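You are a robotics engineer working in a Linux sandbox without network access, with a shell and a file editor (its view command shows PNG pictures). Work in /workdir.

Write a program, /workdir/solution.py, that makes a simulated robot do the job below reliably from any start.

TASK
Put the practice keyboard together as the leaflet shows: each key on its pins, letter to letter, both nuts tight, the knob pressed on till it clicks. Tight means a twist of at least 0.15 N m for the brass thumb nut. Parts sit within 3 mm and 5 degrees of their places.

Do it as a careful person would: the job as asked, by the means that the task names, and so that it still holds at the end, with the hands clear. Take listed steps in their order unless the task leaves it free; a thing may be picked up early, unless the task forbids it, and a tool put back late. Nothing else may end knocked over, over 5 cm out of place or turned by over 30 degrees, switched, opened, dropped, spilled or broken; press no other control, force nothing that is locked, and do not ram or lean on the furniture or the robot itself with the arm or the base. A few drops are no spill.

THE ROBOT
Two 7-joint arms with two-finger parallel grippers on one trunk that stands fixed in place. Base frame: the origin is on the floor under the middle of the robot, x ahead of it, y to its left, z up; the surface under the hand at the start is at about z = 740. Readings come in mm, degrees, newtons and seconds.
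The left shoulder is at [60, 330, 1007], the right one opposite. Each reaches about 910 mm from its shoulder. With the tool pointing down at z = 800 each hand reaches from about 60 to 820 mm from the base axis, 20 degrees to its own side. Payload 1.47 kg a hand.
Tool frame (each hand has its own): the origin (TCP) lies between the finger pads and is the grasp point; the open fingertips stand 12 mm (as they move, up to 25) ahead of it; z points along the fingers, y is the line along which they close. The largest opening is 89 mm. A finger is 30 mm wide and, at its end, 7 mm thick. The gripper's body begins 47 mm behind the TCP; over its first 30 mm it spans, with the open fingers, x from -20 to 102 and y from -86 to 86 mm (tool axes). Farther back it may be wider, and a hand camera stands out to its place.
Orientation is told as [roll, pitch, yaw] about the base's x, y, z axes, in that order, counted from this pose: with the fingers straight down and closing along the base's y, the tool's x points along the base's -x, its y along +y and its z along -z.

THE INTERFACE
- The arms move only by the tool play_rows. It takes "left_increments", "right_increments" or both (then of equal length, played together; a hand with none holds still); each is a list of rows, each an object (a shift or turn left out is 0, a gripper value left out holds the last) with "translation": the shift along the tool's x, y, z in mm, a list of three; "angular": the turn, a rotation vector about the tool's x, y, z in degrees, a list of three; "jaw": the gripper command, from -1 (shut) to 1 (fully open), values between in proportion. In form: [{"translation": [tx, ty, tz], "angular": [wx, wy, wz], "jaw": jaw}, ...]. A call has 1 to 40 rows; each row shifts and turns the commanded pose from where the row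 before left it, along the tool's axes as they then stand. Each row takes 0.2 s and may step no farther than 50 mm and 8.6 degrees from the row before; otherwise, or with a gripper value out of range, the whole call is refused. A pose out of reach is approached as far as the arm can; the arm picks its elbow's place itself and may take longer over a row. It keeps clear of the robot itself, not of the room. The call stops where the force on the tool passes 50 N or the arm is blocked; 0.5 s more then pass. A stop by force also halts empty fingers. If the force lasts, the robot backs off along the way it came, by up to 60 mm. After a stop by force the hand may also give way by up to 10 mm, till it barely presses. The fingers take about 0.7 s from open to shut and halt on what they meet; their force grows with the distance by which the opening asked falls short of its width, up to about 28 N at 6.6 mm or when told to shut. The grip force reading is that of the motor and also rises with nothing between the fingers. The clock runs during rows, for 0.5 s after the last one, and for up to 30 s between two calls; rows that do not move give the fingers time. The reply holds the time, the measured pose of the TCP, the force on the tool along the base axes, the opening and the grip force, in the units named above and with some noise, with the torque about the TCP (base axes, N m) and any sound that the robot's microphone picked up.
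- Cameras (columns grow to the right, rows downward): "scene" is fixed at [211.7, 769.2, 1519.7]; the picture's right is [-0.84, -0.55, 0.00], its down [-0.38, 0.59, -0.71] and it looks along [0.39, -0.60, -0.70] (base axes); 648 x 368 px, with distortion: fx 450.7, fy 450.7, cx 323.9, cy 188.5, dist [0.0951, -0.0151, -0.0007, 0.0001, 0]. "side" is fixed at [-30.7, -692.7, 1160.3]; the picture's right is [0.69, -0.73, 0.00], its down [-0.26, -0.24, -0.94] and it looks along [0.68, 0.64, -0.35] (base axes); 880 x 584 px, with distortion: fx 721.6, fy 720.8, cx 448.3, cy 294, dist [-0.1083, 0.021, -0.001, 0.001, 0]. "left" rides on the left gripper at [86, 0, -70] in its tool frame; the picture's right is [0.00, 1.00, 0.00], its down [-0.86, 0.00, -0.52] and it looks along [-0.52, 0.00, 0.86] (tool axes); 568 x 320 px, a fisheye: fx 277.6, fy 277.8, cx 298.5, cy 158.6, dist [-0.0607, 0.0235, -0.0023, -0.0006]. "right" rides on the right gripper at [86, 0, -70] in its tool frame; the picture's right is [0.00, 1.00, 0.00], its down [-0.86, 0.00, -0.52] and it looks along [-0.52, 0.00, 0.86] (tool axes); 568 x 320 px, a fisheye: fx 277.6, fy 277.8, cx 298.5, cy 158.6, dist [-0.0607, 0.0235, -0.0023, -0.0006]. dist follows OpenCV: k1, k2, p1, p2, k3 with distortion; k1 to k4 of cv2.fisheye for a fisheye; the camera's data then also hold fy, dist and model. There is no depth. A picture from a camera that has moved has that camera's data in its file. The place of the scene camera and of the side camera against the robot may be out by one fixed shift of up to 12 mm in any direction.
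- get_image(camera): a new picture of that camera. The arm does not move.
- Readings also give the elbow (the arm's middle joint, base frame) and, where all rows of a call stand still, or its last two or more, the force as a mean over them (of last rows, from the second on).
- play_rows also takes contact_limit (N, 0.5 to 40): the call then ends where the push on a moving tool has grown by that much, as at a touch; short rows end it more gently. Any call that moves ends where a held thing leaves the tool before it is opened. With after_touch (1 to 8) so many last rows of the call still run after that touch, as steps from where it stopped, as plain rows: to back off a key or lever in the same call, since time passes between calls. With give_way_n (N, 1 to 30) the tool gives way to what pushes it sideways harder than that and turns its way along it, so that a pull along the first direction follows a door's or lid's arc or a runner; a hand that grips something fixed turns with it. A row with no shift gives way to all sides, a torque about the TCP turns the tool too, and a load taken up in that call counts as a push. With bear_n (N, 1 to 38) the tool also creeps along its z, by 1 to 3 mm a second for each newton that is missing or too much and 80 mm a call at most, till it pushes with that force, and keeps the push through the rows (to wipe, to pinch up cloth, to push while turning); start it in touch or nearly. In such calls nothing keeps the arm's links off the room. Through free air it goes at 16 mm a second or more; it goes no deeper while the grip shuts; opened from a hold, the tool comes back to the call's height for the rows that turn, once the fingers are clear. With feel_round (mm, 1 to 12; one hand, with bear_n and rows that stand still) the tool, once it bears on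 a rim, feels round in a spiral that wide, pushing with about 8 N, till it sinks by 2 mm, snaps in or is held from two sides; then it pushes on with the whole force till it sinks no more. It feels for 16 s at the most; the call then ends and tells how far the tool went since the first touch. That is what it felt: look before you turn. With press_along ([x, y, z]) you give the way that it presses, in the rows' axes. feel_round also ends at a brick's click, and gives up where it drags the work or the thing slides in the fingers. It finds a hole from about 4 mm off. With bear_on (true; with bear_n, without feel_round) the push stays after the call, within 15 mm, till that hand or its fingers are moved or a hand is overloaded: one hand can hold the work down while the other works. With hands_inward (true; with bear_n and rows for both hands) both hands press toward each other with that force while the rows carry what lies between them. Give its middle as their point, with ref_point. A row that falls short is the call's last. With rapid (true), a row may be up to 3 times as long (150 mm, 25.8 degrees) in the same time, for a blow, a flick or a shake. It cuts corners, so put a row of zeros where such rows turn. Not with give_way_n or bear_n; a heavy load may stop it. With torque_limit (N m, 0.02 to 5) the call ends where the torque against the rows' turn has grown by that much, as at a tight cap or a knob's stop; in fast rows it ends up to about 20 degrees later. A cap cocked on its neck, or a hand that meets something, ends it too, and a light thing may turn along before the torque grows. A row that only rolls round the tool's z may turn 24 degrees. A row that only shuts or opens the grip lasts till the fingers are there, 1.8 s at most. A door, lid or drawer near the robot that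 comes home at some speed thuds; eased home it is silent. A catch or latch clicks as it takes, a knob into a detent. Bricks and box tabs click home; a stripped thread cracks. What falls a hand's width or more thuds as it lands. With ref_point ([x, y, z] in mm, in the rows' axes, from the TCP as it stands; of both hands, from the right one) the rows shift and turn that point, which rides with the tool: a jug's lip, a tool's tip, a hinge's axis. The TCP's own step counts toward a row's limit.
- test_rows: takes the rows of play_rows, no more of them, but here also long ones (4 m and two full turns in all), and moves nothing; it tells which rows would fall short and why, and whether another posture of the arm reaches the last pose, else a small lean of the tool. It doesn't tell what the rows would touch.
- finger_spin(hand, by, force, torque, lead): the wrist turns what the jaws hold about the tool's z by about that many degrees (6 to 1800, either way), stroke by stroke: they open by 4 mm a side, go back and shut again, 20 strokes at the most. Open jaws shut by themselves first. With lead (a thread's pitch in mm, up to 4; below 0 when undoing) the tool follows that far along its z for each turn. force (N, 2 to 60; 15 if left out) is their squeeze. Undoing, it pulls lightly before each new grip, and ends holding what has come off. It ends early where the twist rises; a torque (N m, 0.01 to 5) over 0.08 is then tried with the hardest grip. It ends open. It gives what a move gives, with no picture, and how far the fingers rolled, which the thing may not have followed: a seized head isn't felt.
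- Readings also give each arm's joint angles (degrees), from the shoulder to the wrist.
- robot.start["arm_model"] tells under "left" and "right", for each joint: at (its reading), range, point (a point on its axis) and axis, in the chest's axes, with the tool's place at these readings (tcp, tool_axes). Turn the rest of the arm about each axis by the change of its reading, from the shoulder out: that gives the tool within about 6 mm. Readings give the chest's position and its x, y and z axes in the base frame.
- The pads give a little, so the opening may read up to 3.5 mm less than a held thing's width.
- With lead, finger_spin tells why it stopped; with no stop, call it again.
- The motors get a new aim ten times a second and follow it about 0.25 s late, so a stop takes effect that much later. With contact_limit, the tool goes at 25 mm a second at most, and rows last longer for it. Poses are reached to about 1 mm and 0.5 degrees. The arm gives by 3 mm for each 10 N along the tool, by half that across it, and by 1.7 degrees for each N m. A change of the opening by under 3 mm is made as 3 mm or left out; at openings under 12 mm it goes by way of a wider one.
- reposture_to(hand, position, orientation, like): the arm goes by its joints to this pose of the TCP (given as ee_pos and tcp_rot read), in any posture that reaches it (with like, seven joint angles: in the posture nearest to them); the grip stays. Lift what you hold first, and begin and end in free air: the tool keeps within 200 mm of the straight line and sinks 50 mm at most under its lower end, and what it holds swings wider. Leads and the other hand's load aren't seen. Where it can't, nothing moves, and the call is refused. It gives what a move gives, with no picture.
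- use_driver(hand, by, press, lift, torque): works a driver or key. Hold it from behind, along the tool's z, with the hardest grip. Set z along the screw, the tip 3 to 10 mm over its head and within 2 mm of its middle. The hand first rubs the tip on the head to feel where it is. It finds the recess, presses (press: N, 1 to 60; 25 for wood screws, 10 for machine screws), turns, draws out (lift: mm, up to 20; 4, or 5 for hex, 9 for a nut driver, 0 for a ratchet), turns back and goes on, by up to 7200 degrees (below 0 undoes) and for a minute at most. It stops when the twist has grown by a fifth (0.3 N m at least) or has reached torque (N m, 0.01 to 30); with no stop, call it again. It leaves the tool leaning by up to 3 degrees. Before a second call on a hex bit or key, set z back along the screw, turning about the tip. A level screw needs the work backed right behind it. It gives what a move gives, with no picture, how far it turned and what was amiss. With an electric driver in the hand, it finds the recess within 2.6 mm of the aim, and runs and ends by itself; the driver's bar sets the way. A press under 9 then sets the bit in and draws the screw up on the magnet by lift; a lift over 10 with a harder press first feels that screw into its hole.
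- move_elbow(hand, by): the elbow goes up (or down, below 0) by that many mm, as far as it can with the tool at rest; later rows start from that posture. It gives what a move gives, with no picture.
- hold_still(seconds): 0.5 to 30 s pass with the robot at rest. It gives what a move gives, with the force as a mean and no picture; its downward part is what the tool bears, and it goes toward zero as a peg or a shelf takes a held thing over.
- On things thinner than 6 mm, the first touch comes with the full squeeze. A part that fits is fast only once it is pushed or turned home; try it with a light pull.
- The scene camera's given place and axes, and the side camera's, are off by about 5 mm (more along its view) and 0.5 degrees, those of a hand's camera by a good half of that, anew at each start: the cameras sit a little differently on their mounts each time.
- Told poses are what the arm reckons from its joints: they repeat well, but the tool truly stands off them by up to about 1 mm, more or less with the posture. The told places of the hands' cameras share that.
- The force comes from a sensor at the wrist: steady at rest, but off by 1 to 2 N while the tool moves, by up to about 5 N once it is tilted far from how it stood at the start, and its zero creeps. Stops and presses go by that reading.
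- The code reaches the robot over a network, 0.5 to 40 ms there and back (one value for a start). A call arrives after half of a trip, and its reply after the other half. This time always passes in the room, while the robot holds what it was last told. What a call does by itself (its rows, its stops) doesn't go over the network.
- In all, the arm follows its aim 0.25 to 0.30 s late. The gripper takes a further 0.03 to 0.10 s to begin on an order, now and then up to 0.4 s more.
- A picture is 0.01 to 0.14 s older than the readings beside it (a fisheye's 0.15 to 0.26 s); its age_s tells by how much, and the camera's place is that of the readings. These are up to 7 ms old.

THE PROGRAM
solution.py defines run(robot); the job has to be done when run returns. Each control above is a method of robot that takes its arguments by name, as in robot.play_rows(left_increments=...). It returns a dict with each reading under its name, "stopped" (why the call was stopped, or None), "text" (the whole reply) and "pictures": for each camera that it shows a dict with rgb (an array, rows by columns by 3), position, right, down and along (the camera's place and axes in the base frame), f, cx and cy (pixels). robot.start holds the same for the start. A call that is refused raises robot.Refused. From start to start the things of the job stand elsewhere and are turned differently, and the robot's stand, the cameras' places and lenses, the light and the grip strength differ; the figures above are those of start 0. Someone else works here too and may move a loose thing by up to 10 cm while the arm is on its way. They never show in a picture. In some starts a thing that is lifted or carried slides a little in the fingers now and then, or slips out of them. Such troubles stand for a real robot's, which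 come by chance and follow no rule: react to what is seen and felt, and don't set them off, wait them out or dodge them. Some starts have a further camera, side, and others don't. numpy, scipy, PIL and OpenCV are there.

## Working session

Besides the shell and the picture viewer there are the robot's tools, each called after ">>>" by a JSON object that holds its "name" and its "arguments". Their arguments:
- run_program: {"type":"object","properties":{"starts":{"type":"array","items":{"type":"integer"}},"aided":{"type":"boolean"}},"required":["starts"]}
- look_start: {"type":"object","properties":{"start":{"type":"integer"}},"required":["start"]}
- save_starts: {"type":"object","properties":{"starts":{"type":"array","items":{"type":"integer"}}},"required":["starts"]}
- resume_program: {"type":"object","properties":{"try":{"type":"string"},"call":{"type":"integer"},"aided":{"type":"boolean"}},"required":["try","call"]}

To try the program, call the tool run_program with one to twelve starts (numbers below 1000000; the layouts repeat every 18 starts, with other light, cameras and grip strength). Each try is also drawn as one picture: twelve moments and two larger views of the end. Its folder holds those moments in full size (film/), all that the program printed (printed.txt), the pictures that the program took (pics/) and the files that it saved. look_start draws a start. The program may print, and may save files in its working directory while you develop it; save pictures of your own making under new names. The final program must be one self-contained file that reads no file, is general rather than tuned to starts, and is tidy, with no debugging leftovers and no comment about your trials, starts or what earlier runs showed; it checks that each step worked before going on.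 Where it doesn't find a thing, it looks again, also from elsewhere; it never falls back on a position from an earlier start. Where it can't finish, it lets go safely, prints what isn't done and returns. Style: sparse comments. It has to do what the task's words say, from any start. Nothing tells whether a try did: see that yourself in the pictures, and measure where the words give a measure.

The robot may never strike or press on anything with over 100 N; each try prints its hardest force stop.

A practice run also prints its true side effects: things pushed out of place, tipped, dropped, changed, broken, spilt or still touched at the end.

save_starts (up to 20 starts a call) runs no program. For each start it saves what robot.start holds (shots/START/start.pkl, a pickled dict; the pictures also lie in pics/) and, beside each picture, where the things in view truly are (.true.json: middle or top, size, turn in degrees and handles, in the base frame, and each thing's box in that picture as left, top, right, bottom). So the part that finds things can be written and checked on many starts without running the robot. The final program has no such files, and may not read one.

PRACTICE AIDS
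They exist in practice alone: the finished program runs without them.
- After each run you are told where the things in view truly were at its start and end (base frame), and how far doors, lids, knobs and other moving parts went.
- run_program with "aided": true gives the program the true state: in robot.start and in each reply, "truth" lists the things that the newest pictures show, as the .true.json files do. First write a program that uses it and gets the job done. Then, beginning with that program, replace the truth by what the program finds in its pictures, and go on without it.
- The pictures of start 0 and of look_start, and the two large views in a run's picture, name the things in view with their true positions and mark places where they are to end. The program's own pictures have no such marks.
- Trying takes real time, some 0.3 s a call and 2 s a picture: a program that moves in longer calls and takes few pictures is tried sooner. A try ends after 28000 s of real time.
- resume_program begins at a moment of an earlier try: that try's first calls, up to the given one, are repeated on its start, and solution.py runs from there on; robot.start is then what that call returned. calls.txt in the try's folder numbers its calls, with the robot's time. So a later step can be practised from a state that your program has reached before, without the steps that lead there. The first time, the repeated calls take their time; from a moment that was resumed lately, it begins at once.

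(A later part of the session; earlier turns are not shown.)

```bash
cd /workdir/dev; cat p2_fit.py; cat harness.py; cat dv.py
```

```text
# ---------------------------------------------------------------- fitting outlines to pictures

class Outline:
    """Points on a thing's edges, each with the way out of the thing and the colour step across the edge."""

    def __init__(self):
        self.points, self.tangents, self.outward, self.step = (np.zeros((0, 3)) for _ in range(4))
        self.tags = np.zeros(0, str)

    def add(self, points, tangents, outward, step, tag):
        count = len(points)
        for name, value in (("points", points), ("tangents", tangents), ("outward", outward), ("step", step)):
            setattr(self, name, np.vstack([getattr(self, name), np.broadcast_to(value, (count, 3))]))
        self.tags = np.r_[self.tags, np.broadcast_to(tag, count)]
        return self

    def line(self, a, b, step, tag="", spacing=4.0, outward=None):
        """Seen from above, the thing lies to the left of the way from a to b."""
        a, b = np.array(a, float), np.array(b, float)
        length = np.linalg.norm(b - a)
        along = (b - a) / length
        count = max(1, round(length / spacing))
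        inset = min(1.0, length / 4)
        places = inset + (np.arange(count) + 0.5) / count * (length - 2 * inset)
        outward = np.cross(along, UP) if outward is None else outward
        return self.add(a + places[:, None] * along, along, outward, step, tag)

    def ring(self, centre, radius, step, tag="", count=16):
        angles = np.arange(count) * 2 * np.pi / count
        outward = np.stack([np.cos(angles), np.sin(angles), 0 * angles], 1)
        return self.add(np.array(centre) + radius * outward, np.cross(UP, outward), outward, step, tag)

    def loop(self, corners, z, step, tag="", spacing=4.0):
        for a, b in zip(corners, corners[1:] + corners[:1]):
            if math.dist(a, b) > 1:
                self.line((*a, z), (*b, z), step, tag, spacing)
        return self

    def join(self, other, shift=0.0):
        return self.add(other.points + shift, other.tangents, other.outward, other.step, other.tags)

    def only(self, keep):
        part = Outline()
        for name in vars(self):
            setattr(part, name, getattr(self, name)[keep])
        return part


def find_edges(view, camera, pose, outline, reach, clear):
    """Looks across each projected point, up to reach pixels, for the expected colour step."""
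    pixels = view.pixels(apply(pose, outline.points), camera)
    along = view.pixels(apply(pose, outline.points + 0.2 * outline.tangents), camera) - pixels
    out = view.pixels(apply(pose, outline.points + 0.2 * outline.outward), camera) - pixels
    along /= np.linalg.norm(along, axis=1, keepdims=True) + 1e-9
    normal = along[:, ::-1] * (1, -1)
    normal *= np.where((normal * out).sum(1) < 0, -1, 1)[:, None]
    offsets = np.arange(-reach - 1.25, reach + 1.26, 0.25)
    grid = pixels[:, None] + offsets[None, :, None] * normal[:, None]
    colour = sum(view.sample(grid + side * along[:, None], how=cv2.INTER_CUBIC) for side in (-0.7, 0, 0.7)) / 3
    level = (colour * outline.step[:, None]).sum(2)
    drop = level[:, :-8] - level[:, 8:]
    offsets = offsets[4:-4]
    peaks = (drop[:, 1:-1] >= drop[:, :-2]) & (drop[:, 1:-1] > drop[:, 2:])
    merit = np.where(peaks, drop[:, 1:-1] * (1 - 0.35 * (offsets[1:-1] / reach) ** 2), 0)
    best = merit.argmax(1) + 1
    row = np.arange(len(best))
    before, top, after = drop[row, best - 1], drop[row, best], drop[row, best + 1]
    offset = offsets[best] + 0.125 * np.clip((before - after) / np.minimum(before - 2 * top + after, -1e-6), -1, 1)
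    found = pixels + offset[:, None] * normal
    seen = view.sample(pixels, clear, cv2.INTER_NEAREST) > 0
    strong = seen & (merit.max(1) > 7) & (view.sample(found, clear, cv2.INTER_NEAREST) > 0)
    return found, normal, strong, seen


class Fit:
    """Adjusts numbers so that outlines fall on edges; layout(numbers) gives (camera, pose) for each shot."""

    def __init__(self, shots, layout, spread, reaches, start=None):
        spread = np.array(spread, float)
        masks = [view.clear() for view, _ in shots]
        x = np.zeros(len(spread)) if start is None else np.array(start, float)

        def misses(numbers):
            return np.concatenate([((view.pixels(apply(pose, outline.points), camera) - found) * normal).sum(1)
                                   for (view, outline), (camera, pose), (found, normal, _, _)
                                   in zip(shots, layout(numbers), edges)])

        for reach in reaches:
            edges = [find_edges(view, camera, pose, outline, reach, mask)
                     for (view, outline), (camera, pose), mask in zip(shots, layout(x), masks)]
            strong = np.concatenate([edge[2] for edge in edges])
            miss = misses(x)
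            slope = np.stack([(misses(x + 0.01 * unit) - miss) / 0.01 for unit in np.eye(len(x))], 1)
            change = np.zeros(len(x))
            for scale in np.geomspace(reach, max(0.3, reach / 7), 6):
                weight = strong / (1 + ((miss + slope @ change) / scale) ** 2) ** 2 / max(0.35, reach / 5) ** 2
                stiffness = slope.T @ (weight[:, None] * slope) + np.diag(spread ** -2.0)
                change = -np.linalg.solve(stiffness, slope.T @ (weight * miss) + x / spread ** 2)
            x = x + change
        self.x = x
        self.miss = misses(x)
        self.seen = np.concatenate([edge[3] for edge in edges])
        self.strong, self.good = strong, strong & (np.abs(self.miss) < 0.8)
        self.tags = np.concatenate([outline.tags for _, outline in shots])
        self.doubt = np.sqrt(np.diag(np.linalg.inv(stiffness)))

    def share(self, *tags):
        chosen = self.seen & (np.isin(self.tags, tags) if tags else True)
        return self.good[chosen].sum() / max(chosen.sum(), 1)

    def count(self, *tags):
        return int((self.good & (np.isin(self.tags, tags) if tags else True)).sum())


def fit_pose(views, outline, pose, spread, reaches):
    """The pose of a thing; spread tells how far each of its six numbers may be out."""
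    fit = Fit([(view, outline) for view in views], lambda x: [(view.pose, nudged(pose, x)) for view in views],
              spread, reaches)
    fit.pose = nudged(pose, fit.x)
    return fit


# ---------------------------------------------------------------- the keyboard's base
# Its frame: x from the low keys to the high ones, y toward the back, z up from the table.

PITCH, LOW_C_X = 23.5, -60.0
DOT_Y, WHITE_PIN_Y, BLACK_PIN_Y, REAR_PIN_Y = -83.0, -52.0, -10.0, 64.0
FLOOR_Z, FELT_Z, SEAT_Z, DECK_Z = 20.0, 21.4, 22.0, 39.5
BASE_X, BASE_Y, WELL_X, WELL_Y = (-149.7, 147.3), (-93.0, 89.0), (-72.5, 117.0), (-76.0, 77.0)
NOTES = ("low C", "D", "E", "F", "G", "A", "B", "high C")
DOT_COLOURS = ((205, 40, 35), (235, 135, 40), (225, 205, 50), (50, 165, 70), (50, 175, 220), (150, 105, 215),
               (235, 150, 200), (205, 40, 35))
BRIGHT = np.array([0.3, 0.59, 0.11])
REDDER = np.array([0.7, 0.0, -0.7])


def base_outline(felts):
    outline = Outline()
    for i in range(8):
        outline.ring((LOW_C_X + i * PITCH, DOT_Y, FLOOR_Z), 7.1, (0.65, 0.5, -0.2), "dot")
    for i in range(7):
        y = -66.45 + 6.48 * i
        outline.line((-137, y - 1.5, DECK_Z), (-88, y - 1.5, DECK_Z), -BRIGHT, "slot", 10)
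        outline.line((-88, y + 1.5, DECK_Z), (-137, y + 1.5, DECK_Z), -BRIGHT, "slot", 10)
    if felts:
        for y in (WHITE_PIN_Y, BLACK_PIN_Y, REAR_PIN_Y):
            outline.line((-50, y - 8.15, FELT_Z), (100, y - 8.15, FELT_Z), REDDER, "felt", 8)
        for y in (WHITE_PIN_Y, BLACK_PIN_Y):
            outline.line((100, y + 8.15, FELT_Z), (-50, y + 8.15, FELT_Z), REDDER, "felt", 8)
    return outline


def spot_base(view):
    """A rough pose of the base from its row of coloured dots, or None."""
    area, step = (330, 800, -400, 500), 1.5
    picture, seen = view.from_above(area, TABLE + FLOOR_Z, step)
    red, green, blue = np.moveaxis(np.log(picture + 20), -1, 0)
    rim = np.zeros((17, 17), np.float32)
    cv2.circle(rim, (8, 8), 7, 1)
    around = lambda image: cv2.filter2D(image, -1, rim / rim.sum())
    within = lambda image: cv2.GaussianBlur(image, (0, 0), 2)
    warm = np.log(picture[..., 0] + picture[..., 1] + 30)
    dot = np.clip(within(warm) - around(warm), -0.3, 0.6) * np.clip(around(blue - red) * 3, 0, 1) * seen
    tint = np.clip(within(blue - green), -0.5, 0.5) * np.clip(dot, 0, None)
    best = (2.2, None)
    for yaw in np.arange(-135, -44.9, 1.5):
        along = turn([0, 0, yaw])[:2, 0] * PITCH / step
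        total = 0
        for i, sign in enumerate((0, -1, -1, -1, 0, 1, 1, 0)):
            rows, columns = (i - 3.5) * along
            move = np.float32([[1, 0, -columns], [0, 1, -rows]])
            total = total + cv2.warpAffine((dot + sign * tint).astype(np.float32), move, dot.shape[::-1])
        row, column = np.unravel_index(total.argmax(), total.shape)
        if total[row, column] > best[0]:
            middle = flat(area[0] + row * step, area[2] + column * step, TABLE, yaw)
            best = (total[row, column], middle @ frame((-LOW_C_X - 3.5 * PITCH, -DOT_Y, 0)))
    return best[1]


def locate_base(view, felts=True):
    """The base as one picture shows it, whether or not that camera is calibrated."""
    pose = spot_base(view)
    if pose is None:
        return None
    outline = base_outline(felts)
    pose = fit_pose([view], outline.only(outline.tags != "slot"), pose, (6, 6, 6, 0.3, 0.3, 2), (5, 4, 3, 2)).pose
    fit = fit_pose([view], outline, pose, (3, 3, 3, 0.3, 0.3, 1), (2, 1.5, 1.5))
    return fit if fit.count("dot") > 60 and fit.share() > 0.55 else None


def calibrate(views, fits):
    """A hand camera's offset on its mount and the base's pose, from views of the base at several yaws."""
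    first = fits[0].pose
    base = flat(first[0, 3], first[1, 3], TABLE, yaw_of(first))
    place = lambda x: base @ flat(x[6], x[7], x[8], x[9])
    marks = box((-60, 105), (-83, 64), (20,))
    spread = np.array([4, 4, 5, 0.4, 0.4, 0.4, 20, 20, 0.3, 5])

    def apart(x):
        gaps = [apply(inverse(nudged(view.told, x)) @ place(x), marks) - apply(inverse(view.pose) @ fit.pose, marks)
                for view, fit in zip(views, fits)]
        return np.r_[np.ravel(gaps) / 0.5, x / spread]

    x = np.zeros(10)
    for _ in range(3):
        miss = apart(x)
        slope = np.stack([(apart(x + 0.01 * unit) - miss) / 0.01 for unit in np.eye(10)], 1)
        x = x - np.linalg.lstsq(slope, miss, rcond=None)[0]
    wobble = np.tile([0.1, 0.1, 0.15], len(views))
    layout = lambda x: [(shifted(nudged(view.told, x), x[10 + 3 * i:13 + 3 * i]), place(x))
                        for i, view in enumerate(views)]
    fit = Fit([(view, base_outline(True)) for view in views], layout, np.r_[spread, wobble], (2, 1.5, 1.5),
              np.r_[x, 0 * wobble])
    fit.mount, fit.pose = fit.x[:6], place(fit.x)
    return fit


# ---------------------------------------------------------------- development harness
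import pickle as _pk, time as _tm
_LOG = open('log.txt', 'w')
_VIEWS = []
_NOW = [0.0, 0]
def log(*a):
    np.set_printoptions(precision=2, suppress=True, linewidth=200)
    print(f'[{_NOW[1]} {_NOW[0]:.0f}]', *a, file=_LOG, flush=True)
class _Spy:
    def __init__(s, r):
        s._r = r; s.start = r.start; s.Refused = r.Refused; s._calls = open('mycalls.txt', 'w')
    def __getattr__(s, name):
        f = getattr(s._r, name)
        def call(**k):
            r = f(**k)
            _NOW[1] += 1; _NOW[0] = r.get('time', _NOW[0])
            h = k.get('hand') or ('left' if 'left_increments' in k else 'right' if 'right_increments' in k else None)
            opts = {a: (len(b) if a.endswith('increments') else b) for a, b in k.items()}
            extra = ' | '.join(l for l in r['text'].split('\n') if not l.startswith(('time', 'left_', 'right_', 'chest', 'left joints', 'right joints')))
            rd = ' '.join(str(r.get(h + '_' + q)) for q in ('ee_pos', 'tcp_rot', 'ft_force', 'moment', 'gripper_width', 'finger_force', 'joint angles', 'elbow')) if h and name != 'test_rows' else ''
            print(_NOW[1], _NOW[0], name, opts, rd, extra, file=s._calls, flush=True)
            return r
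        return call
def dump(v, name='survey.pkl'):
    d = dict(vars(v)); d['rgb'] = cv2.imencode('.png', v.rgb.astype(np.uint8))[1]; d['call'] = _NOW[1]
    d = {k: x for k, x in d.items() if k not in ('masks', 'classes', 'shine')}
    with open(name, 'ab') as f: _pk.dump(d, f)
_look = Arm.look
def _look2(self):
    v = _look(self)
    dump(v, 'views.pkl')
    _VIEWS.append(1); v.number = len(_VIEWS) - 1
    log('view', v.number, self.name)
    return v
Arm.look = _look2
SHAPES = {s.name: s for s in WHITE_KEYS + [BLACK_KEY, PANEL, NUT, KNOB, BASE]}
RESUME = None
def checkpoint(job):
    part = lambda p: {k: (v.name if k == 'shape' else v) for k, v in vars(p).items() if k != 'views'}
    d = {k: v for k, v in vars(job).items() if k not in ('arms', 'loose', 'fitted', 'views', 'arm', 'held')}
    d['which'] = (job.arms.index(job.arm), job.loose.index(job.held) if job.held in job.loose else None)
    d['parts'] = [[part(p) for p in l] for l in (job.loose, job.fitted)]
    d['armstate'] = [{k: v for k, v in vars(a).items() if k not in ('robot', 'reply')} for a in job.arms]
    import gzip
    _pk.dump(d, gzip.open(f'state_{_NOW[1]}.pkl', 'wb')); log('checkpoint', _NOW[1])
def restore(job):
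    if not RESUME: return False
    import gzip
    d = _pk.load(gzip.open(f'/workdir/runs/{RESUME[0]}/state_{RESUME[1]}.pkl', 'rb')); _NOW[1] = RESUME[1]
    for a, st in zip(job.arms, d.pop('armstate')): vars(a).update(st)
    for l, ps in zip((job.loose, job.fitted), d.pop('parts')):
        for st in ps:
            p = Part(SHAPES[st.pop('shape')], st['pose']); vars(p).update(st); l.append(p)
    i, j = d.pop('which'); job.arm = job.arms[i]; job.held = None if j is None else job.loose[j]
    vars(job).update(d)
    return True
_run = run
def run(robot):
    t = _tm.time()
    try:
        _run(_Spy(robot))
    finally:
        log('real', _tm.time() - t, 'cpu', _tm.process_time())
import pickle, glob, json, numpy as np, cv2, sys, os
from PIL import Image
os.system('cd /workdir/dev; cat p[0-9]*.py > sol.py')
import sol
from sol import *
np.set_printoptions(precision=2,suppress=True,linewidth=180)
def views(run,name='views'):
    out=[]
    with open(f'/workdir/runs/{run}/{name}.pkl','rb') as f:
        while True:
            try: d=pickle.load(f)
            except EOFError: break
            v=View.__new__(View); v.__dict__.update(d); v.masks={}; v.rgb=cv2.imdecode(d['rgb'],1).astype(np.float32); out.append(v)
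    return out
def save(a,p='/tmp/a.png'): Image.fromarray(np.clip(a,0,255).astype(np.uint8)).save(p)
def tile(ims,cols):
    h=max(i.shape[0] for i in ims);w=max(i.shape[1] for i in ims)
    ims=[np.pad(i,((0,h-i.shape[0]),(0,w-i.shape[1]),(0,0))) for i in ims]
    ims+=[ims[0]*0]*(-len(ims)%cols)
    return np.vstack([np.hstack(ims[i:i+cols]) for i in range(0,len(ims),cols)])
def up(v,s=1.0):
    a=v.rgb if hasattr(v,'rgb') else v
    return cv2.resize(np.ascontiguousarray(a[::-1,::-1]),None,fx=s,fy=s,interpolation=cv2.INTER_CUBIC)
def truth(start):
    T={}
    for f in glob.glob(f'/workdir/shots/{start%18}/pics/*.true.json'):
        for t in json.load(open(f))['things']: T[(t['name'],tuple(t['centre']))]=t
    return list(T.values())
```

```bash
cd /workdir/dev; cat p3_parts.py
```

```text
# ---------------------------------------------------------------- the loose parts
# A key's frame has the base's y, so that it only moves along x and z to its seat.

def slab(xs, ys, zs, top_xs=None, top_ys=None):
    ring = lambda x, y, z: np.array([(x[0], y[0], z), (x[1], y[0], z), (x[1], y[1], z), (x[0], y[1], z)], float)
    return ring(xs, ys, zs[0]), ring(top_xs or xs, top_ys or ys, zs[1])


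def drum(radii, zs):
    angles = np.arange(24) * np.pi / 12
    return tuple(np.stack([r * np.cos(angles), r * np.sin(angles), 0 * angles + z], 1) for r, z in zip(radii, zs))


class Shape:
    """A part as convex pieces, with the colour step at its rim and the marks on its top."""

    def __init__(self, name, pieces, step=None, marks=None):
        self.name, self.pieces, self.marks, self.rimmed = name, pieces, marks or Outline(), step is not None
        self.corners = np.vstack([np.vstack(piece) for piece in pieces])
        self.low, self.high = self.corners.min(0), self.corners.max(0)
        self.middle = (self.low + self.high) / 2
        self.faces = [np.unique(ConvexHull(np.vstack(piece)).equations.round(6), axis=0) for piece in pieces]
        self.edges = Outline()
        for lower, upper in pieces:
            for a, b in [*zip(lower, np.roll(lower, 1, 0)), *zip(upper, np.roll(upper, 1, 0)), *zip(lower, upper)]:
                spacing = 1.5 if 8 < math.dist(a[:2], b[:2]) < 15 else 3.5
                self.edges.line(a, b, step if self.rimmed else BRIGHT, "rim", spacing, outward=UP)

    def blocks(self, eye, points, before=np.inf):
        """Which sight lines from the eye through the points meet the part."""
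        hit = np.zeros(len(points), bool)
        for faces in self.faces:
            closing = (points - eye) @ faces[:, :3].T
            when = -(faces[:, :3] @ eye + faces[:, 3]) / np.where(np.abs(closing) < 1e-9, 1e-9, closing)
            enter = np.where(closing < 0, when, 0).max(1)
            hit |= (enter < np.where(closing >= 0, when, np.inf).min(1)) & (enter < before)
        return hit

    def outline(self, view, pose):
        eye = apply(inverse(pose), view.pose[:3, 3])
        points = self.edges.points
        side = np.cross(self.edges.tangents, points - eye)
        side /= np.linalg.norm(side, axis=1, keepdims=True) + 1e-9
        plus, minus = self.blocks(eye, points + 0.05 * side), self.blocks(eye, points - 0.05 * side)
        shown = (plus != minus) & self.rimmed
        rim = self.edges.only(shown)
        rim.outward = np.where(plus[:, None], -side, side)[shown]
        return rim.join(self.marks.only(~self.blocks(eye, self.marks.points, 0.995)))


KEY_FRONT, KEY_NOTCH, KEY_REAR, KEY_TOP, KEY_DOT_Y = -74.0, -26.0, 76.0, 16.0, -57.5
SLOT_EDGES = LOW_C_X - PITCH / 2 + np.r_[np.arange(5) * 3 * PITCH / 5, (3 + np.arange(8) * 4 / 7) * PITCH, 8 * PITCH]
SLOT_X = (SLOT_EDGES[:-1] + SLOT_EDGES[1:]) / 2
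WHITE_SLOTS, BLACK_SLOTS = (0, 2, 4, 5, 7, 9, 11, 12), (1, 3, 6, 8, 10)


def white_key(index):
    slot, centre = WHITE_SLOTS[index], LOW_C_X + index * PITCH
    tail = (SLOT_EDGES[slot] - centre + 0.5, SLOT_EDGES[slot + 1] - centre - 0.5)
    tint = np.array(DOT_COLOURS[index]) - 235.0
    marks = Outline().ring((0, KEY_DOT_Y, KEY_TOP), 8.6, tint / np.abs(tint).sum(), "dot", 24)
    marks.ring((SLOT_X[slot] - centre, REAR_PIN_Y, KEY_TOP), 2.5, -BRIGHT, "hole", 8)
    right = [(11.25, KEY_FRONT), (11.25, KEY_NOTCH), (tail[1], KEY_NOTCH), (tail[1], KEY_REAR)]
    left = [(tail[0], KEY_REAR), (tail[0], KEY_NOTCH), (-11.25, KEY_NOTCH), (-11.25, KEY_FRONT)]
    marks.loop(right + left, KEY_TOP, (0.1, 0.3, 0.6), "rim", 3.0)
    return Shape(NOTES[index], [slab((-11.25, 11.25), (KEY_FRONT, KEY_NOTCH), (0, KEY_TOP)),
                                slab(tail, (KEY_NOTCH - 1, KEY_REAR), (0, KEY_TOP))], marks=marks)


def panel_marks():
    marks = Outline().loop([(-110, -4), (110, -4), (110, 4), (-110, 4)], 12, (0.6, 0.4, 0), "stripe")
    for x in (-136, 136):
        marks.ring((x, 0, 12), 3.3, (0, -0.4, -0.6), "hole", 10)
    return marks


WHITE_KEYS = [white_key(index) for index in range(8)]
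BLACK_KEY = Shape("black key", [slab((-5.75, 5.75), (-25, KEY_REAR), (0, KEY_TOP)),
                                slab((-5.75, 5.75), (-25, 37.5), (KEY_TOP, 27), (-5, 5), (-21.5, 37.5))],
                  (-0.5, -0.3, -0.3))
PANEL = Shape("top panel", [slab((-150, 150), (-25, 25), (0, 12))], -REDDER, panel_marks())
GOLD_RIM, GOLD_TOP = (0.4, 0.3, -1.0), (0.4, 0.6, -0.7)
NUT = Shape("nut", [drum((10.9, 11.85), (2.4, 11.5)), drum((11.85, 10.15), (11.5, 16))], GOLD_RIM,
            Outline().ring((0, 0, 16), 10.15, GOLD_TOP, "top", 24))
KNOB = Shape("knob", [drum((11.1, 11.8), (0.8, 10.6)), drum((11.8, 10.6), (10.6, 18))], GOLD_RIM,
             Outline().ring((0, 0, 18), 10.6, GOLD_TOP, "top", 24))


def is_round(shape):
    return shape in (NUT, KNOB)


class Part:
    def __init__(self, shape, pose, merit=1.0):
        self.shape, self.pose, self.merit = shape, pose, merit

    @property
    def centre(self):
        return apply(self.pose, self.shape.middle)

    def hides(self, view, points):
        local = inverse(self.pose)
        return self.shape.blocks(apply(local, view.pose[:3, 3]), apply(local, points), 0.99)

    def distance(self, points):
        """How far points lie beside the part, seen from above."""
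        corners = apply(self.pose, self.shape.corners)[:, :2].astype(np.float32)
        middle, size, angle = cv2.minAreaRect(corners)
        local = (np.asarray(points)[..., :2] - middle) @ turn([0, 0, angle])[:2, :2]
        return np.linalg.norm(np.maximum(np.abs(local) - np.array(size) / 2, 0), axis=-1)


def fit_shape(views, shape, pose, spread, reaches):
    """Like fit_pose, but turning about the part's middle and with its rim as each view sees it."""
    middle = frame(shape.middle)
    place = lambda x: nudged(pose @ middle, x) @ inverse(middle)
    spread = np.r_[spread, [0.5] * 2 * (len(views) - 1)]
    layout = lambda x: [(shifted(view.pose, (*x[4 + 2 * i:6 + 2 * i], 0)) if i else view.pose, place(x))
                        for i, view in enumerate(views)]
    fit = None
    for stage in reaches:
        now = pose if fit is None else place(fit.x)
        fit = Fit([(view, shape.outline(view, now)) for view in views], layout, spread, stage, fit and fit.x)
    fit.pose = place(fit.x)
    return fit


# ---------------------------------------------------------------- finding parts on the table

PALE, DARK, GOLD, BLUE = range(4)


def ramp(values, low, high):
    return np.clip((values - low) / (high - low), 0, 1)


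def classify(view):
    """For each pixel, how pale, dark, golden, blue or wooden it is, judged against the table top."""
    if not hasattr(view, "classes"):
        soft = cv2.GaussianBlur(view.rgb, (0, 0), 0.8)
        warmth = np.log((soft[..., 0] + 12) / (soft[..., 2] + 12))
        light = (soft @ BRIGHT).astype(np.float32)
        likely = (view.clear(6) > 0) & (warmth > 0.2) & (warmth < 1.1) & (soft[..., 1] > 0.65 * soft[..., 0]) & (light > 60)
        usual = np.median(warmth[likely]) if likely.sum() > 2000 else 0.55
        weight = (likely & (np.abs(warmth - usual) < 0.25)).astype(np.float32) + 1e-5
        spread = lambda image: cv2.blur(cv2.blur(image, (31, 31)), (31, 31))
        view.shine = light / np.maximum(spread(light * weight) / spread(weight), 50)
        grey = ramp(warmth, 0.7 * usual, 0.35 * usual)
        blue = ramp(warmth, -0.35, -0.6)
        dark = np.maximum(ramp(view.shine, 0.55, 0.4), grey * ramp(view.shine, 0.75, 0.6)) * (1 - blue)
        gold = ramp(warmth, usual + 0.35, usual + 0.7) * (1 - dark) * (soft[..., 1] > 0.55 * soft[..., 0])
        pale = grey * ramp(view.shine, 0.65, 0.85) * (1 - blue)
        wood = np.clip(1 - pale - dark - gold - blue, 0, 1) * (soft[..., 1] > 0.6 * soft[..., 0])
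        view.classes = np.dstack([pale, dark, gold, blue]).astype(np.float32), wood.astype(np.float32)
    return view.classes


def sharpness(view, points):
    """How well a view shows the table at these points."""
    ray = view.pose[:3, 3] - points
    distance = np.linalg.norm(ray, axis=-1)
    return (view.focal[0] / distance) ** 2 * np.maximum(ray[..., 2] / distance, 0) ** 3


class Chart:
    """What several views together show on the table, seen from above."""
    corner, step, size = np.array([160.0, -620.0]), 2.0, (440, 730)

    def __init__(self, views):
        x, y = np.mgrid[:self.size[0], :self.size[1]] * self.step + self.corner[:, None, None]
        points = np.stack([x, y, np.full(x.shape, TABLE + 14)], -1)
        total, self.cover, self.bare = 0, 0, False
        for view in views:
            pixels, ground, clear = view.pixels(points), view.pixels(points - 14 * UP), view.clear(4)
            sharp = sharpness(view, points).astype(np.float32)
            weight = sharp * view.sample(pixels, clear, cv2.INTER_NEAREST)
            kinds, wood = classify(view)
            total = total + weight[..., None] * view.sample(pixels, kinds)
            self.cover = self.cover + weight
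            self.bare = self.bare | (view.sample(ground, wood * clear) > 0.6) & (sharp > 0.01)
        self.classes = total / (self.cover[..., None] + 1e-3)

    @classmethod
    def cells(cls, points):
        return (np.asarray(points)[..., :2] - cls.corner) / cls.step

    @classmethod
    def index(cls, points):
        cells = np.round(cls.cells(points)).astype(np.int32)
        return tuple(np.clip(cells[..., i], 0, cls.size[i] - 1) for i in (0, 1))

    def bars(self, kind, length, width, rim, least):
        """Places where a bar of this kind stands out from what lies round it: (score, x, y, direction)."""
        image = np.ascontiguousarray(self.classes[..., kind])
        half = int((length / 2 + rim) / self.step) + 2
        row, column = np.mgrid[-half:half + 1, -half:half + 1] * self.step
        best, heading = np.full(image.shape, -1.0, np.float32), np.zeros(image.shape)
        for angle in np.arange(0, 180, 450 / length) if length > width else [0]:
            c, s = math.cos(math.radians(angle)), math.sin(math.radians(angle))
            along, across = np.abs(row * c + column * s), np.abs(column * c - row * s)
            inside = ramp(along - length / 2, 1, -1) * ramp(across - width / 2, 1, -1)
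            beside = (along < length / 2) * (np.abs(across - width / 2 - rim) < 3)
            beyond = (across < width / 2) * (np.abs(along - length / 2 - rim / 2) < 3)
            kernel = inside / inside.sum() - 0.7 * beside / beside.sum() - 0.3 * beyond / beyond.sum()
            score = cv2.filter2D(image, -1, kernel.astype(np.float32), borderType=cv2.BORDER_CONSTANT)
            heading[score > best] = angle
            best = np.maximum(best, score)
        on_table = cv2.blur(self.bare.astype(np.float32), (half + 15,) * 2) > 0.3
        rows, columns = np.nonzero(on_table & (best > least) & (best >= cv2.dilate(best, np.ones((11, 11), np.uint8))))
        return sorted(((best[r, c], *(self.corner + self.step * np.array([r, c])), heading[r, c]) for r, c in zip(rows, columns)), reverse=True)


def best_views(views, pose, shape, count=3, least=0.02):
    """The views that show most of a part most sharply."""
    points = apply(pose, shape.edges.points[::5])
    merits = []
    for view in views:
        shown = view.sample(view.pixels(points), view.clear(), cv2.INTER_NEAREST).mean()
        merits.append(shown ** 2 * sharpness(view, points).mean() * (shown > 0.4))
    return [views[i] for i in np.argsort(merits)[::-1][:count] if merits[i] > max(least, 0.12 * max(merits))]


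def circle(centre, radius, count=16):
    return Outline().ring(centre, radius, BRIGHT, count=count).points


def carry(poses, points):
    """The points as each of a stack of poses carries them."""
    return np.einsum("nij,pj->npi", poses[:, :3, :3], points) + poses[:, None, :3, 3]


def hue_of(colours):
    level = np.log(np.asarray(colours, float) + 25)
    return level - level.mean(-1, keepdims=True)


def dot_gaps(views, poses):
    """For a white key at each pose: how far the colour where its dot would be lies from each note's."""
    spots = np.vstack([circle((0, KEY_DOT_Y, KEY_TOP), 6.3, 12), circle((0, -39, KEY_TOP), 6, 6)])
    hues, gaps = hue_of(DOT_COLOURS), np.full((len(poses), 8), np.nan)
    for view in views:
        pixels = view.pixels(carry(poses, spots))
        shown = (view.sample(pixels, view.clear(), cv2.INTER_NEAREST) > 0).mean(1) > 0.9
        shown &= sharpness(view, carry(poses, spots[:1])[:, 0]) > 0.06
        seen = hue_of(view.sample(pixels))
        white = seen[:, 12:].mean(1, keepdims=True)
        seen = seen[:, :12] - white
        strength = np.clip(seen.mean(1) @ hues.T / (hues ** 2).sum(1), 0.4, 1.4)
        apart = np.linalg.norm(seen[:, :, None] - strength[:, None, :, None] * hues, axis=-1).mean(1)
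        gap = apart / (strength * np.linalg.norm(hues, axis=1)) + 2 * np.maximum(np.linalg.norm(white, axis=-1) - 0.15, 0)
        gaps = np.fmin(gaps, np.where(shown[:, None], gap, np.nan))
    return np.nan_to_num(gaps, nan=9.0)


ROUGH, ROUGH_REACH = (5, 6, 0.3, 0.01, 0.01, 3), ((5, 4), (3, 2, 1.5))
STOCK = {**dict.fromkeys(WHITE_KEYS, 1), BLACK_KEY: 5, PANEL: 1, NUT: 2, KNOB: 1}


def merit_of(part):
    return part.merit


def lying(shape, x, y, yaw):
    return flat(x, y, TABLE, yaw) @ frame(-shape.middle * (1, 1, 0))


def rated(views, shape, pose, reaches=ROUGH_REACH):
    """The part as fitted to the views that show it best, with a merit between 0 and 1."""
    near = best_views(views, pose, shape)
    if not near:
        return Part(shape, pose, 0.0)
    fit = fit_shape(near, shape, pose, ROUGH, reaches)
    merit = np.mean((fit.strong / (1 + (fit.miss / 0.9) ** 4))[fit.seen]) if fit.seen.any() else 0.0
    if shape in WHITE_KEYS:
        merit -= 0.6 * np.clip(dot_gaps(views, fit.pose[None])[0, WHITE_KEYS.index(shape)] - 0.3, 0, 1)
    return Part(shape, fit.pose, merit)


def refound(view, shape, pose):
    """The part in a close view, wherever near this pose it lies."""
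    shifts = ([(x, y, 0) for x, y in ((0, 0), (5, 0), (-5, 0), (0, 5), (0, -5))] if is_round(shape) else
              [(along, 0, 0) if shape is PANEL else (0, along, 0) for along in (0, 6, -6, 13, -13)])
    return max((rated([view], shape, pose @ frame(shift), ((8, 5), (3, 2, 1.5))) for shift in shifts), key=merit_of)


def white_key_at(views, x, y, heading):
    found = []
    for yaw in (heading - 90, heading + 90):
        pose = lying(WHITE_KEYS[1], x, y, yaw)
        tries = np.array([pose @ frame((dx, dy, 0)) for dx in range(-8, 9, 2) for dy in range(-20, 21, 2)])
        gaps = dot_gaps(views, tries)
        for index in np.argsort(gaps.min(0))[:3]:
            if gaps[:, index].min() < 0.6:
                found.append(rated(views, WHITE_KEYS[index], tries[gaps[:, index].argmin()]))
    return found


def guess_parts(views, chart, wanted):
    guesses = []
    if wanted & set(WHITE_KEYS):
        for _, x, y, heading in chart.bars(PALE, 150, 13, 15, 0.35)[:24]:
            guesses += white_key_at(views, x, y, heading)
    if BLACK_KEY in wanted:
        for _, x, y, heading in chart.bars(DARK, 98, 10, 16, 0.3)[:12]:
            guesses += [rated(views, BLACK_KEY, lying(BLACK_KEY, x, y, heading + way) @ frame((0, along, 0)))
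                        for way in (-90, 90) for along in (-6, 6)]
    if wanted & {NUT, KNOB}:
        for _, x, y, _ in chart.bars(GOLD, 18, 18, 14, 0.25)[:8]:
            guesses += [rated(views, shape, lying(shape, x, y, 0)) for shape in (NUT, KNOB)]
    if PANEL in wanted:
        for _, x, y, heading in chart.bars(BLUE, 296, 46, 8, 0.35)[:3]:
            guesses.append(rated(views, PANEL, lying(PANEL, x, y, heading)))
    return guesses


def on_table(chart, part):
    low, high = part.shape.low - 16, part.shape.high + 16
    around = Outline().loop([low[:2], (high[0], low[1]), high[:2], (low[0], high[1])], 0, BRIGHT).points
    return chart.bare[chart.index(apply(part.pose, around))].mean() > 0.55


def find_parts(views, chart, stock, fixed, earlier=()):
    """The best matches for so many parts of each shape; what was found earlier stands if it is now out of sight."""
    guesses = [part for part in guess_parts(views, chart, {shape for shape in stock if stock[shape]}) if on_table(chart, part)]
    guesses += [rated(views, part.shape, part.pose) if best_views(views, part.pose, part.shape, least=0.25) else part
                for part in earlier]
    parts = []
    for part in sorted(guesses, key=merit_of, reverse=True):
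        shape = part.shape
        inside = apply(part.pose, shape.middle + np.linspace(-0.4, 0.4, 9)[:, None] * (shape.high - shape.low) * (0, 1, 0))
        if (part.merit > (0.4 if is_round(shape) else 0.5) and sum(other.shape is shape for other in parts) < stock[shape]
                and all((other.distance(inside) > 0).mean() > 0.6 for other in (*parts, *fixed))):
            parts.append(part)
    return parts
```

```bash
cd /workdir/dev; cat p4_plan.py; cat /tmp/m.py
```

```text
# ---------------------------------------------------------------- room to move

STUDS, STUD_Z, SHAFT, SHAFT_Z = ((-138.0, 64.0), (134.0, 64.0)), 60.0, (-112.5, 3.8), 52.0
BASE = Shape("base", [slab(BASE_X, BASE_Y, (0, DECK_Z))]
             + [slab((x - 3, x + 3), (y - 3, y + 3), (DECK_Z, STUD_Z)) for x, y in (*STUDS, SHAFT)])
WALLS = Shape("walls", [slab(xs, (WELL_Y[0], BASE_Y[1]), (0, DECK_Z)) for xs in ((BASE_X[0], WELL_X[0]), (WELL_X[1], BASE_X[1]))]
              + [slab(WELL_X, (WELL_Y[1], BASE_Y[1]), (0, DECK_Z))])


def disc(radius):
    return cv2.getStructuringElement(cv2.MORPH_ELLIPSE, (2 * round(radius / Chart.step) + 1,) * 2)


def finger_points(opening, tip):
    half = opening / 2
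    one = np.vstack([box(np.linspace(-15, 15, 5), (half, half + 7), (tip,)),
                     box((-12, 0, 12), (half + 12,), (tip - 18,)), box((-15, 0, 15), (half + 18,), (tip - 40,)),
                     box((-15, 15), (half + 30, half + 42), (tip - 60,))])
    return np.vstack([one, one * (1, -1, 1)])


BODY_POINTS = np.vstack([box((-20, 20), np.linspace(-45, 45, 7), (-47,)),
                         box(np.linspace(38, 102, 5), (-30, -15, 0, 15, 30), (-47,)), box((102,), (-30, 0, 30), (-77,)),
                         circle((0, 0, -120), 55)[::2], circle((0, 0, -220), 55)[::2]])


def hand_points(opening, tip=None):
    return np.vstack([finger_points(opening, tip or tip_length(opening)), BODY_POINTS])


def heights_of(parts):
    heights = np.zeros(Chart.size, np.float32)
    for part in parts:
        for piece in part.shape.pieces:
            corners = apply(part.pose, np.vstack(piece))
            hull = cv2.convexHull(np.round(Chart.cells(corners)[:, ::-1]).astype(np.int32))
            heights = np.maximum(heights, cv2.fillConvexPoly(0 * heights, hull, float(corners[:, 2].max() - TABLE)))
    return heights


def room_on(bare, cover, parts):
    """For each cell, how far it lies from all that was seen to be neither table top nor a part; below 0 inside."""
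    known = cv2.morphologyEx(bare.astype(np.uint8), cv2.MORPH_OPEN, disc(6)) | cv2.dilate(
        (heights_of(parts) > 0).astype(np.uint8), disc(4))
    count, labels = cv2.connectedComponents(known)
    known = labels == 1 + np.argmax(np.bincount(labels.ravel(), minlength=2)[1:])
    other = cv2.morphologyEx((~known & (cover > 0.01)).astype(np.uint8), cv2.MORPH_OPEN, disc(20))
    return Chart.step * (cv2.distanceTransform(1 - other, cv2.DIST_L2, 3) - cv2.distanceTransform(other, cv2.DIST_L2, 3))


class Relief:
    """Tells how near a set of points comes to the parts on the table and to whatever else stands there."""
    CLASH = 1000

    def __init__(self, parts, room):
        heights = heights_of(parts)
        self.layers = [(cv2.dilate(heights, disc(margin)), over, cost)
                       for margin, over, cost in ((2, 2, self.CLASH), (8, 6, 40), (18, 12, 12))]
        self.room = room

    def crowding(self, points):
        cells, z = Chart.index(points), points[..., 2] - TABLE
        cost = (np.maximum(30 - (self.room[cells] + np.clip(0.3 * z, 0, 20) * (z < 140) + 999 * (z > 320)).min(-1), 0) / 3) ** 2
        for heights, over, price in self.layers:
            top = heights[cells]
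            cost = cost + price * ((top > 0) & (z < top + over)).any(-1)
        return cost


# ---------------------------------------------------------------- choosing grips

class Grip:
    """How a hand takes a part: the tool's pose in the part's frame before and after the fingers shut."""

    def __init__(self, arm, before, after, width, opening, cost):
        self.arm, self.before, self.after, self.width, self.opening, self.cost = arm, before, after, width, opening, cost


def twins(shape, pose):
    """The poses in which the part looks and fits the same."""
    return [pose @ flat(0, 0, 0, yaw) for yaw in range(0, 360, 15 if is_round(shape) else 180 if shape is PANEL else 360)]


def fitting_hold(shape):
    """The tool's pose in the part's frame for fitting it, and the width between the fingers."""
    if shape in WHITE_KEYS:
        place, depth, yaw, width = (0, -44), 6.5, 90, 22.5
    elif shape is BLACK_KEY:
        place, depth, yaw, width = (0, 14), 13, 90, 11.5
    elif shape is PANEL:
        place, depth, yaw, width = (40, 0), 9.5, 0, 50
    else:
        place, depth, yaw, width = (0, 0), 12, 0, shape.high[0] - shape.low[0]
    return tool((*place, shape.high[2] - depth + tip_length(width)), yaw), width


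def handles(shape):
    """Where a part can be taken just to carry it: x, y, the fingers' yaw, the width, the cost."""
    if is_round(shape):
        return [(0, 0, 0, shape.high[0] - shape.low[0], 0)]
    if shape is PANEL:
        return [(x, 0, 0, 50, (x / 10) ** 2) for x in range(-120, 121, 20)]
    if shape is BLACK_KEY:
        places = [(0, y, 11.5) for y in (-14, 5, 25, 45, 64)]
    else:
        tail = shape.pieces[1][0][:, 0]
        places = [(0, y, 22.5) for y in (-64, -46)] + [(tail.mean(), y, np.ptp(tail)) for y in (-4, 20, 44, 64)]
    return [(x, y, yaw, width, abs(y - shape.middle[1]) / 6) for x, y, width in places for yaw in (90, -90)]


def strain(arm, poses, spare=9):
    slack, wind = arm.slack(poses), 180 - np.abs(arm.winding(poses) - 180)
    return np.where((slack < 7) | (wind < spare), Relief.CLASH, np.maximum(25 - slack, 0) + 3 * np.maximum(16 - wind, 0))


def turning(arm, poses, others):
    return np.abs(arm.winding(poses) - arm.winding(others))


def fitting_costs(arm, shape, poses, seats, relief):
    """For a part at each pose: what it costs this arm to fit it, with which opening and on which seat."""
    hold, width = fitting_hold(shape)
    takes, puts = poses @ hold, np.array(seats) @ hold
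    crowding = np.array([relief.crowding(carry(takes, hand_points(width + gap, tip_length(width)))) + price
                         for gap, price in ((16, 0), (8, 15))])
    ways = (strain(arm, puts, 5) + turning(arm, takes[:, None], puts[None]) / 20
            + np.linalg.norm(takes[:, None, :2, 3] - puts[:, :2, 3], axis=-1) / 30)
    return strain(arm, takes) + 20 * arm.parked + crowding.min(0) + ways.min(1), width + np.array([16, 8])[crowding.argmin(0)], ways.argmin(1)


def plan_fitting(arms, part, seats, relief):
    """The best way to take a part and fit it in one go: the grip, the part's pose for it and the seat."""
    poses, plans = np.array(twins(part.shape, part.pose)), []
    hold, width = fitting_hold(part.shape)
    for arm in arms:
        costs, openings, chosen = fitting_costs(arm, part.shape, poses, seats, relief)
        i = costs.argmin()
        plans.append((Grip(arm, hold, hold, width, openings[i], costs[i]), poses[i], seats[chosen[i]]))
    return min(plans, key=lambda plan: plan[0].cost)


def carrying_grips(arm, part, relief):
    """Ways to take a part with a leaning hand, best first."""
    shape, found = part.shape, []
    skews = (0,) if is_round(shape) else (0, -10, 10, -20, 20) if shape is PANEL else (0, -12, 12, -24, 24, -36, 36)
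    rolls = (0,) if is_round(shape) else (0, -3, 3, -6, 6) if shape is PANEL else (0, -5, 5, -10, 10)
    angles = np.array(list(itertools.product(skews, range(-36, 37, 4), rolls)), float)
    leans = Rotation.from_euler("YX", angles[:, 1:], degrees=True).as_matrix() @ DOWN
    itself = Relief([part], np.full(Chart.size, 99.0))
    for twin in twins(shape, np.eye(4)):
        for x, y, yaw, width, price in handles(shape):
            tip = tip_length(width)
            lift = 2.5 - (leans @ finger_points(width + 12, tip)[:10].T)[:, 2].min(1).clip(
                None, (leans @ (finger_points(width + 12, tip)[:10] * (1, -1, 1)).T)[:, 2].min(1))
            before, after = (np.tile(np.eye(4), (len(angles), 1, 1)) for _ in range(2))
            for poses, turns in ((before, yaw + angles[:, 0]), (after, yaw + 0 * angles[:, 0])):
                poses[:, :3, :3] = Rotation.from_euler("z", turns[:, None], degrees=True).as_matrix() @ leans
                poses[:, :3, 3] = (x, y, 0) - poses[:, :3, 2] * (tip - 7)
                poses[:, 2, 3] = lift
                poses[:] = twin @ poses
            takes = part.pose @ before
            cost = strain(arm, takes) + price + np.abs(angles) @ (1.5, 1.0, 6.0)
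            for skew in skews:
                chosen = np.nonzero((angles[:, 0] == skew) & (cost < Relief.CLASH))[0]
                if not len(chosen):
                    continue
                opening = width / math.cos(math.radians(skew)) + 30 * math.tan(math.radians(abs(skew))) + 12
                body = carry(takes[chosen], BODY_POINTS)
                swung = np.array([part.pose @ twin @ flat(x, y, 0, skew * share) @ frame((-x, -y, 0)) for share in (0.5, 1)])
                total = (cost[chosen] + relief.crowding(carry(takes[chosen], hand_points(opening, tip)))
                         + itself.crowding(body) + Relief.CLASH * (body[..., 2].min(1) < TABLE + 8)
                         + (relief.crowding(carry(swung, shape.edges.points)).max() if skew else 0))
                i = chosen[total.argmin()]
                found.append(Grip(arm, before[i], after[i], width, opening, total.min()))
    return sorted(found, key=lambda grip: grip.cost)


def plan_staging(arms, part, grip, seats, relief):
    """Where to lay down a part held like this so that it can be fitted from there: the cost and the pose."""
    shape = part.shape
    x, y, yaw = (grid.ravel() for grid in np.mgrid[290:720:24, -360:600:24, 0:360:30])
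    spots = np.tile(np.eye(4), (len(x), 1, 1))
    spots[:, :3, :3] = Rotation.from_euler("z", yaw[:, None], degrees=True).as_matrix()
    spots[:, :3, 3] = np.stack([x, y, TABLE + 0 * x], 1)
    puts, take = spots @ grip.after, part.pose @ grip.before
    cost = (strain(grip.arm, puts) + turning(grip.arm, puts, take) / 15
            + np.linalg.norm(puts[:, :2, 3] - take[:2, 3], axis=1) / 25 + np.maximum(380 - x, 0) / 4)
    low, high = shape.low - 8, shape.high + 8
    floor = box(*(np.linspace(low[i], high[i], int((high[i] - low[i]) / 15) + 2) for i in (0, 1)), (0,))
    good = np.nonzero(cost < Relief.CLASH)[0]
    cost[good] += 2 * relief.crowding(carry(spots[good], floor))
    good = np.nonzero(cost < Relief.CLASH)[0]
    cost[good] += relief.crowding(carry(puts[good], hand_points(grip.width + 14)))
    flips = twins(shape, np.eye(4))[::6 if is_round(shape) else 1]
    cost[good] += np.min([fitting_costs(arm, shape, spots[good] @ flip, seats[::3 if is_round(shape) else 1], relief)[0]
                          for arm in arms for flip in flips], 0)
    return cost.min(), spots[cost.argmin()]


def plan_fetching(arms, part, seats, relief):
    """The best way to bring a part to where it can be taken for fitting: the grip and the spot."""
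    plans = []
    for arm in arms:
        for grip in carrying_grips(arm, part, relief)[:1]:
            cost, spot = plan_staging(arms, part, grip, seats, relief)
            grip.cost += cost
            plans.append((grip, spot))
    return min(plans, key=lambda plan: plan[0].cost, default=(None, None))
import sys; sys.path.insert(0,'/workdir/dev')
from dv import *
V=views(sys.argv[1])
save(tile([up(V[int(i)]) for i in sys.argv[2:]],3))
```

```bash
cd /workdir/runs/011_start3; cat log.txt | cut -c1-260 | tail -70; ls
```

```text
[44 60] view 13 right
[47 62] view 14 right
[50 66] view 15 right
[50 66] parts 12 G[370. 250.]0.99 D[ 477. -148.]0.98 high C[706. 294.]0.97 B[833. 456.]0.96 low C[686. 342.]0.96 E[512. 387.]0.96 knob[488. 486.]0.94 black key[ 482. -319.]0.92 black key[540. 337.]0.90 A[ 778. -235.]0.89 F[ 762. -154.]0.88 black key[ 742. -321
[50 66] checkpoint 50
[50 66] plan black key [ 741.94 -321.38  753.11] right 13 27.5
[53 83] view 16 right
[53 83] take black key (np.float64(0.75), array([ 0.35, -0.04, -0.45, -0.  , -0.  , -0.17]))
[56 87] gripped 0.0 12.0 [-0.31  0.99 -0.01  0.    0.1  -0.32]
[60 93] view 17 right
[60 93] held [ 0.27  0.01 -0.38 -0.09 -0.32  0.04] 47 0.78 dot 0 12.0
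[60 93] base [-0.02 -0.07 -0.2  -0.    0.    0.03] 122 65 0 0.98 [0.04 0.03 0.02]
[65 100] down 0.0 (0, -0.6, 0) [-0.41 -0.07  0.54  0.2  -0.2  -0.07] [0.2 0.2 0.6]
[70 104] view 18 right
[70 104] base [-0.01 -0.31 -0.55  0.    0.    0.01] 122 70 0 0.97 [0.04 0.03 0.02]
[70 104] seated black [0.17 0.19 0.2 ]
[70 104] checkpoint 70
[70 104] plan black key [ 481.85 -318.54  753.37] right 17 27.5
[73 108] view 19 right
[73 108] take black key (np.float64(0.59), array([ 0.19, -0.3 , -0.14, -0.  ,  0.  ,  0.41]))
[76 112] gripped 0.0 12.0 [-0.44 -0.21  1.06 -0.1  -0.    0.03]
[80 118] view 20 right
[80 118] held [-1.35 -0.21 -0.48 -0.35  3.19  0.41] 41 0.73 dot 0 12.0
[80 118] TROUBLE the black key has shifted in the fingers [562.7  42.2 831.5]
[80 118] checkpoint 80
[83 125] laid 3.0289097345601013 12.0
[88 130] view 21 right
[91 133] view 22 right
[91 133] parts 2 black key[ 345. -187.]1.00 G[370. 250.]0.99 D[ 477. -148.]0.97 high C[706. 294.]0.97 B[833. 456.]0.96 low C[686. 342.]0.96 E[512. 387.]0.96 F[ 762. -155.]0.95 A[ 779. -236.]0.95 knob[488. 486.]0.94 black key[540. 337.]0.90 nut[ 619. -206.]0.88
[91 133] checkpoint 91
[91 133] plan black key [ 604.11 -120.12  753.58] right 14 27.5
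[94 148] view 23 right
[94 148] take black key (np.float64(0.62), array([ 0.23,  0.2 , -0.05, -0.  ,  0.  , -0.07]))
[97 152] gripped 0.0 12.0 [ 0.29  0.39 -0.24 -0.1   0.   -0.14]
[101 162] view 24 right
[101 162] held [ 0.3   0.02 -0.38 -0.15  0.83  0.14] 40 0.82 dot 0 12.0
[101 162] base [-0.11  0.   -0.36  0.    0.    0.01] 123 70 0 0.98 [0.04 0.03 0.02]
[106 168] down 16.3 (0, -0.6, 0) [ -0.08  -0.05 -16.33   0.1    0.3    0.15] [-0.1  0.1  0.5]
[112 173] down 16.1 (0, -1.4, 0) [ -0.88   0.45 -15.93  -0.3   -0.     0.15] [-0.1 -0.1  0.4]
[118 178] down 14.4 (0.7, -0.7, 0) [ -1.19  -0.55 -14.73  -0.1   -0.7    0.15] [ 3.2 -0.1  1.1]
[124 184] down 14.8 (-0.7, -0.7, 0) [ -0.48  -0.25 -15.53   0.3   -0.3   -0.35] [0.  0.  0.2]
[127 187] down 15.5 (0, -0.7, 0.5) [  0.21   0.13 -15.73  -0.1   -0.3    0.15] [ 0.1 -0.1  1. ]
[133 192] down 15.4 (0, -0.7, -0.5) [ -0.28   0.37 -15.83   0.1   -0.     0.05] [-0.2  0.1  0.1]
[137 195] down 15.4 (0, 0.4, 0) [ -0.08   0.15 -15.33   0.1   -0.1    0.05] [ 0.6 -0.2  0.2]
[143 200] down 15.3 (0, -2.2, 0) [ -0.08   0.35 -15.33   0.1   -0.4    0.05] [-0.2  0.   0.4]
[144 201] TROUBLE the black key did not go down [585.1  41.8 819.1]
[144 201] checkpoint 144
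[147 209] laid 3.6274789830715695 12.0
[152 213] view 25 right
[155 216] view 26 right
[155 216] parts 2 black key[ 345. -187.]1.00 G[370. 250.]0.99 D[ 477. -148.]0.98 F[ 762. -154.]0.98 high C[706. 294.]0.97 B[833. 456.]0.96 low C[686. 342.]0.96 E[512. 387.]0.96 A[ 779. -236.]0.95 knob[488. 486.]0.94 black key[540. 337.]0.90 nut[ 620. -206.]0.8
[155 216] checkpoint 155
[155 216] plan black key [ 604.99 -120.61  753.56] right 6 27.5
[158 227] view 27 right
[158 227] take black key (np.float64(0.78), array([-0.62,  4.62,  0.19,  0.  ,  0.  ,  1.15]))
[161 230] gripped 0.0 12.0 [ 0.12 -0.46  0.29 -0.    0.    0.16]
[165 236] view 28 right
[165 236] held [ 2.07 -0.68 -0.43 -0.11  0.83  0.24] 47 0.69 dot 0 12.0
[165 236] base [-0.29  0.24 -0.45  0.    0.    0.01] 123 70 0 0.98 [0.04 0.03 0.02]
[170 242] down 15.1 (0, -0.6, 0) [ -0.47   0.36 -15.95  -0.1   -0.4    0.25] [-0.1 -0.2  0.4]
[176 247] down 15.8 (0, -1.4, 0) [ -0.57   0.36 -16.05  -0.1   -0.1   -0.34] [0.  0.1 0.7]
[182 252] down 16.5 (0.7, -0.7, 0) [ -0.37   0.46 -16.25   0.3    0.1   -0.35] [0.3 0.4 1. ]
[188 257] down 16.6 (-0.7, -0.7, 0) [ -0.77   0.66 -16.25   0.2   -0.    -0.04] [-0.2 -0.2  0.9]
[191 260] down 15.3 (0, -0.7, 0.5) [ -0.37   0.54 -16.15   0.1   -0.    -0.04] [0.2 0.1 0.9]
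[197 266] down 16.1 (0, -0.7, -0.5) [ -0.87  -0.12 -15.95  -0.2   -0.2   -0.05] [-0.3 -0.2  1.1]
[203 271] down 15.9 (0, 0.4, 0) [ -0.27   0.36 -16.15   0.2    0.2   -0.05] [ 0.2 -0.2  0.5]
[207 274] down 15.5 (0, -2.2, 0) [  0.43  -0.25 -15.95  -0.2   -0.1   -0.04] [-0.2 -0.1  0.8]
[208 275] TROUBLE the black key did not go down [585.1  42.5 819.6]
[208 275] checkpoint 208
[209 279] real 534.5717554092407 cpu 40.014088808
calls.txt
film
film.png
log.txt
mycalls.txt
pics
printed.txt
solution.py
state_144.pkl
state_155.pkl
state_208.pkl
state_50.pkl
state_70.pkl
state_80.pkl
state_91.pkl
survey.pkl
views.pkl
```

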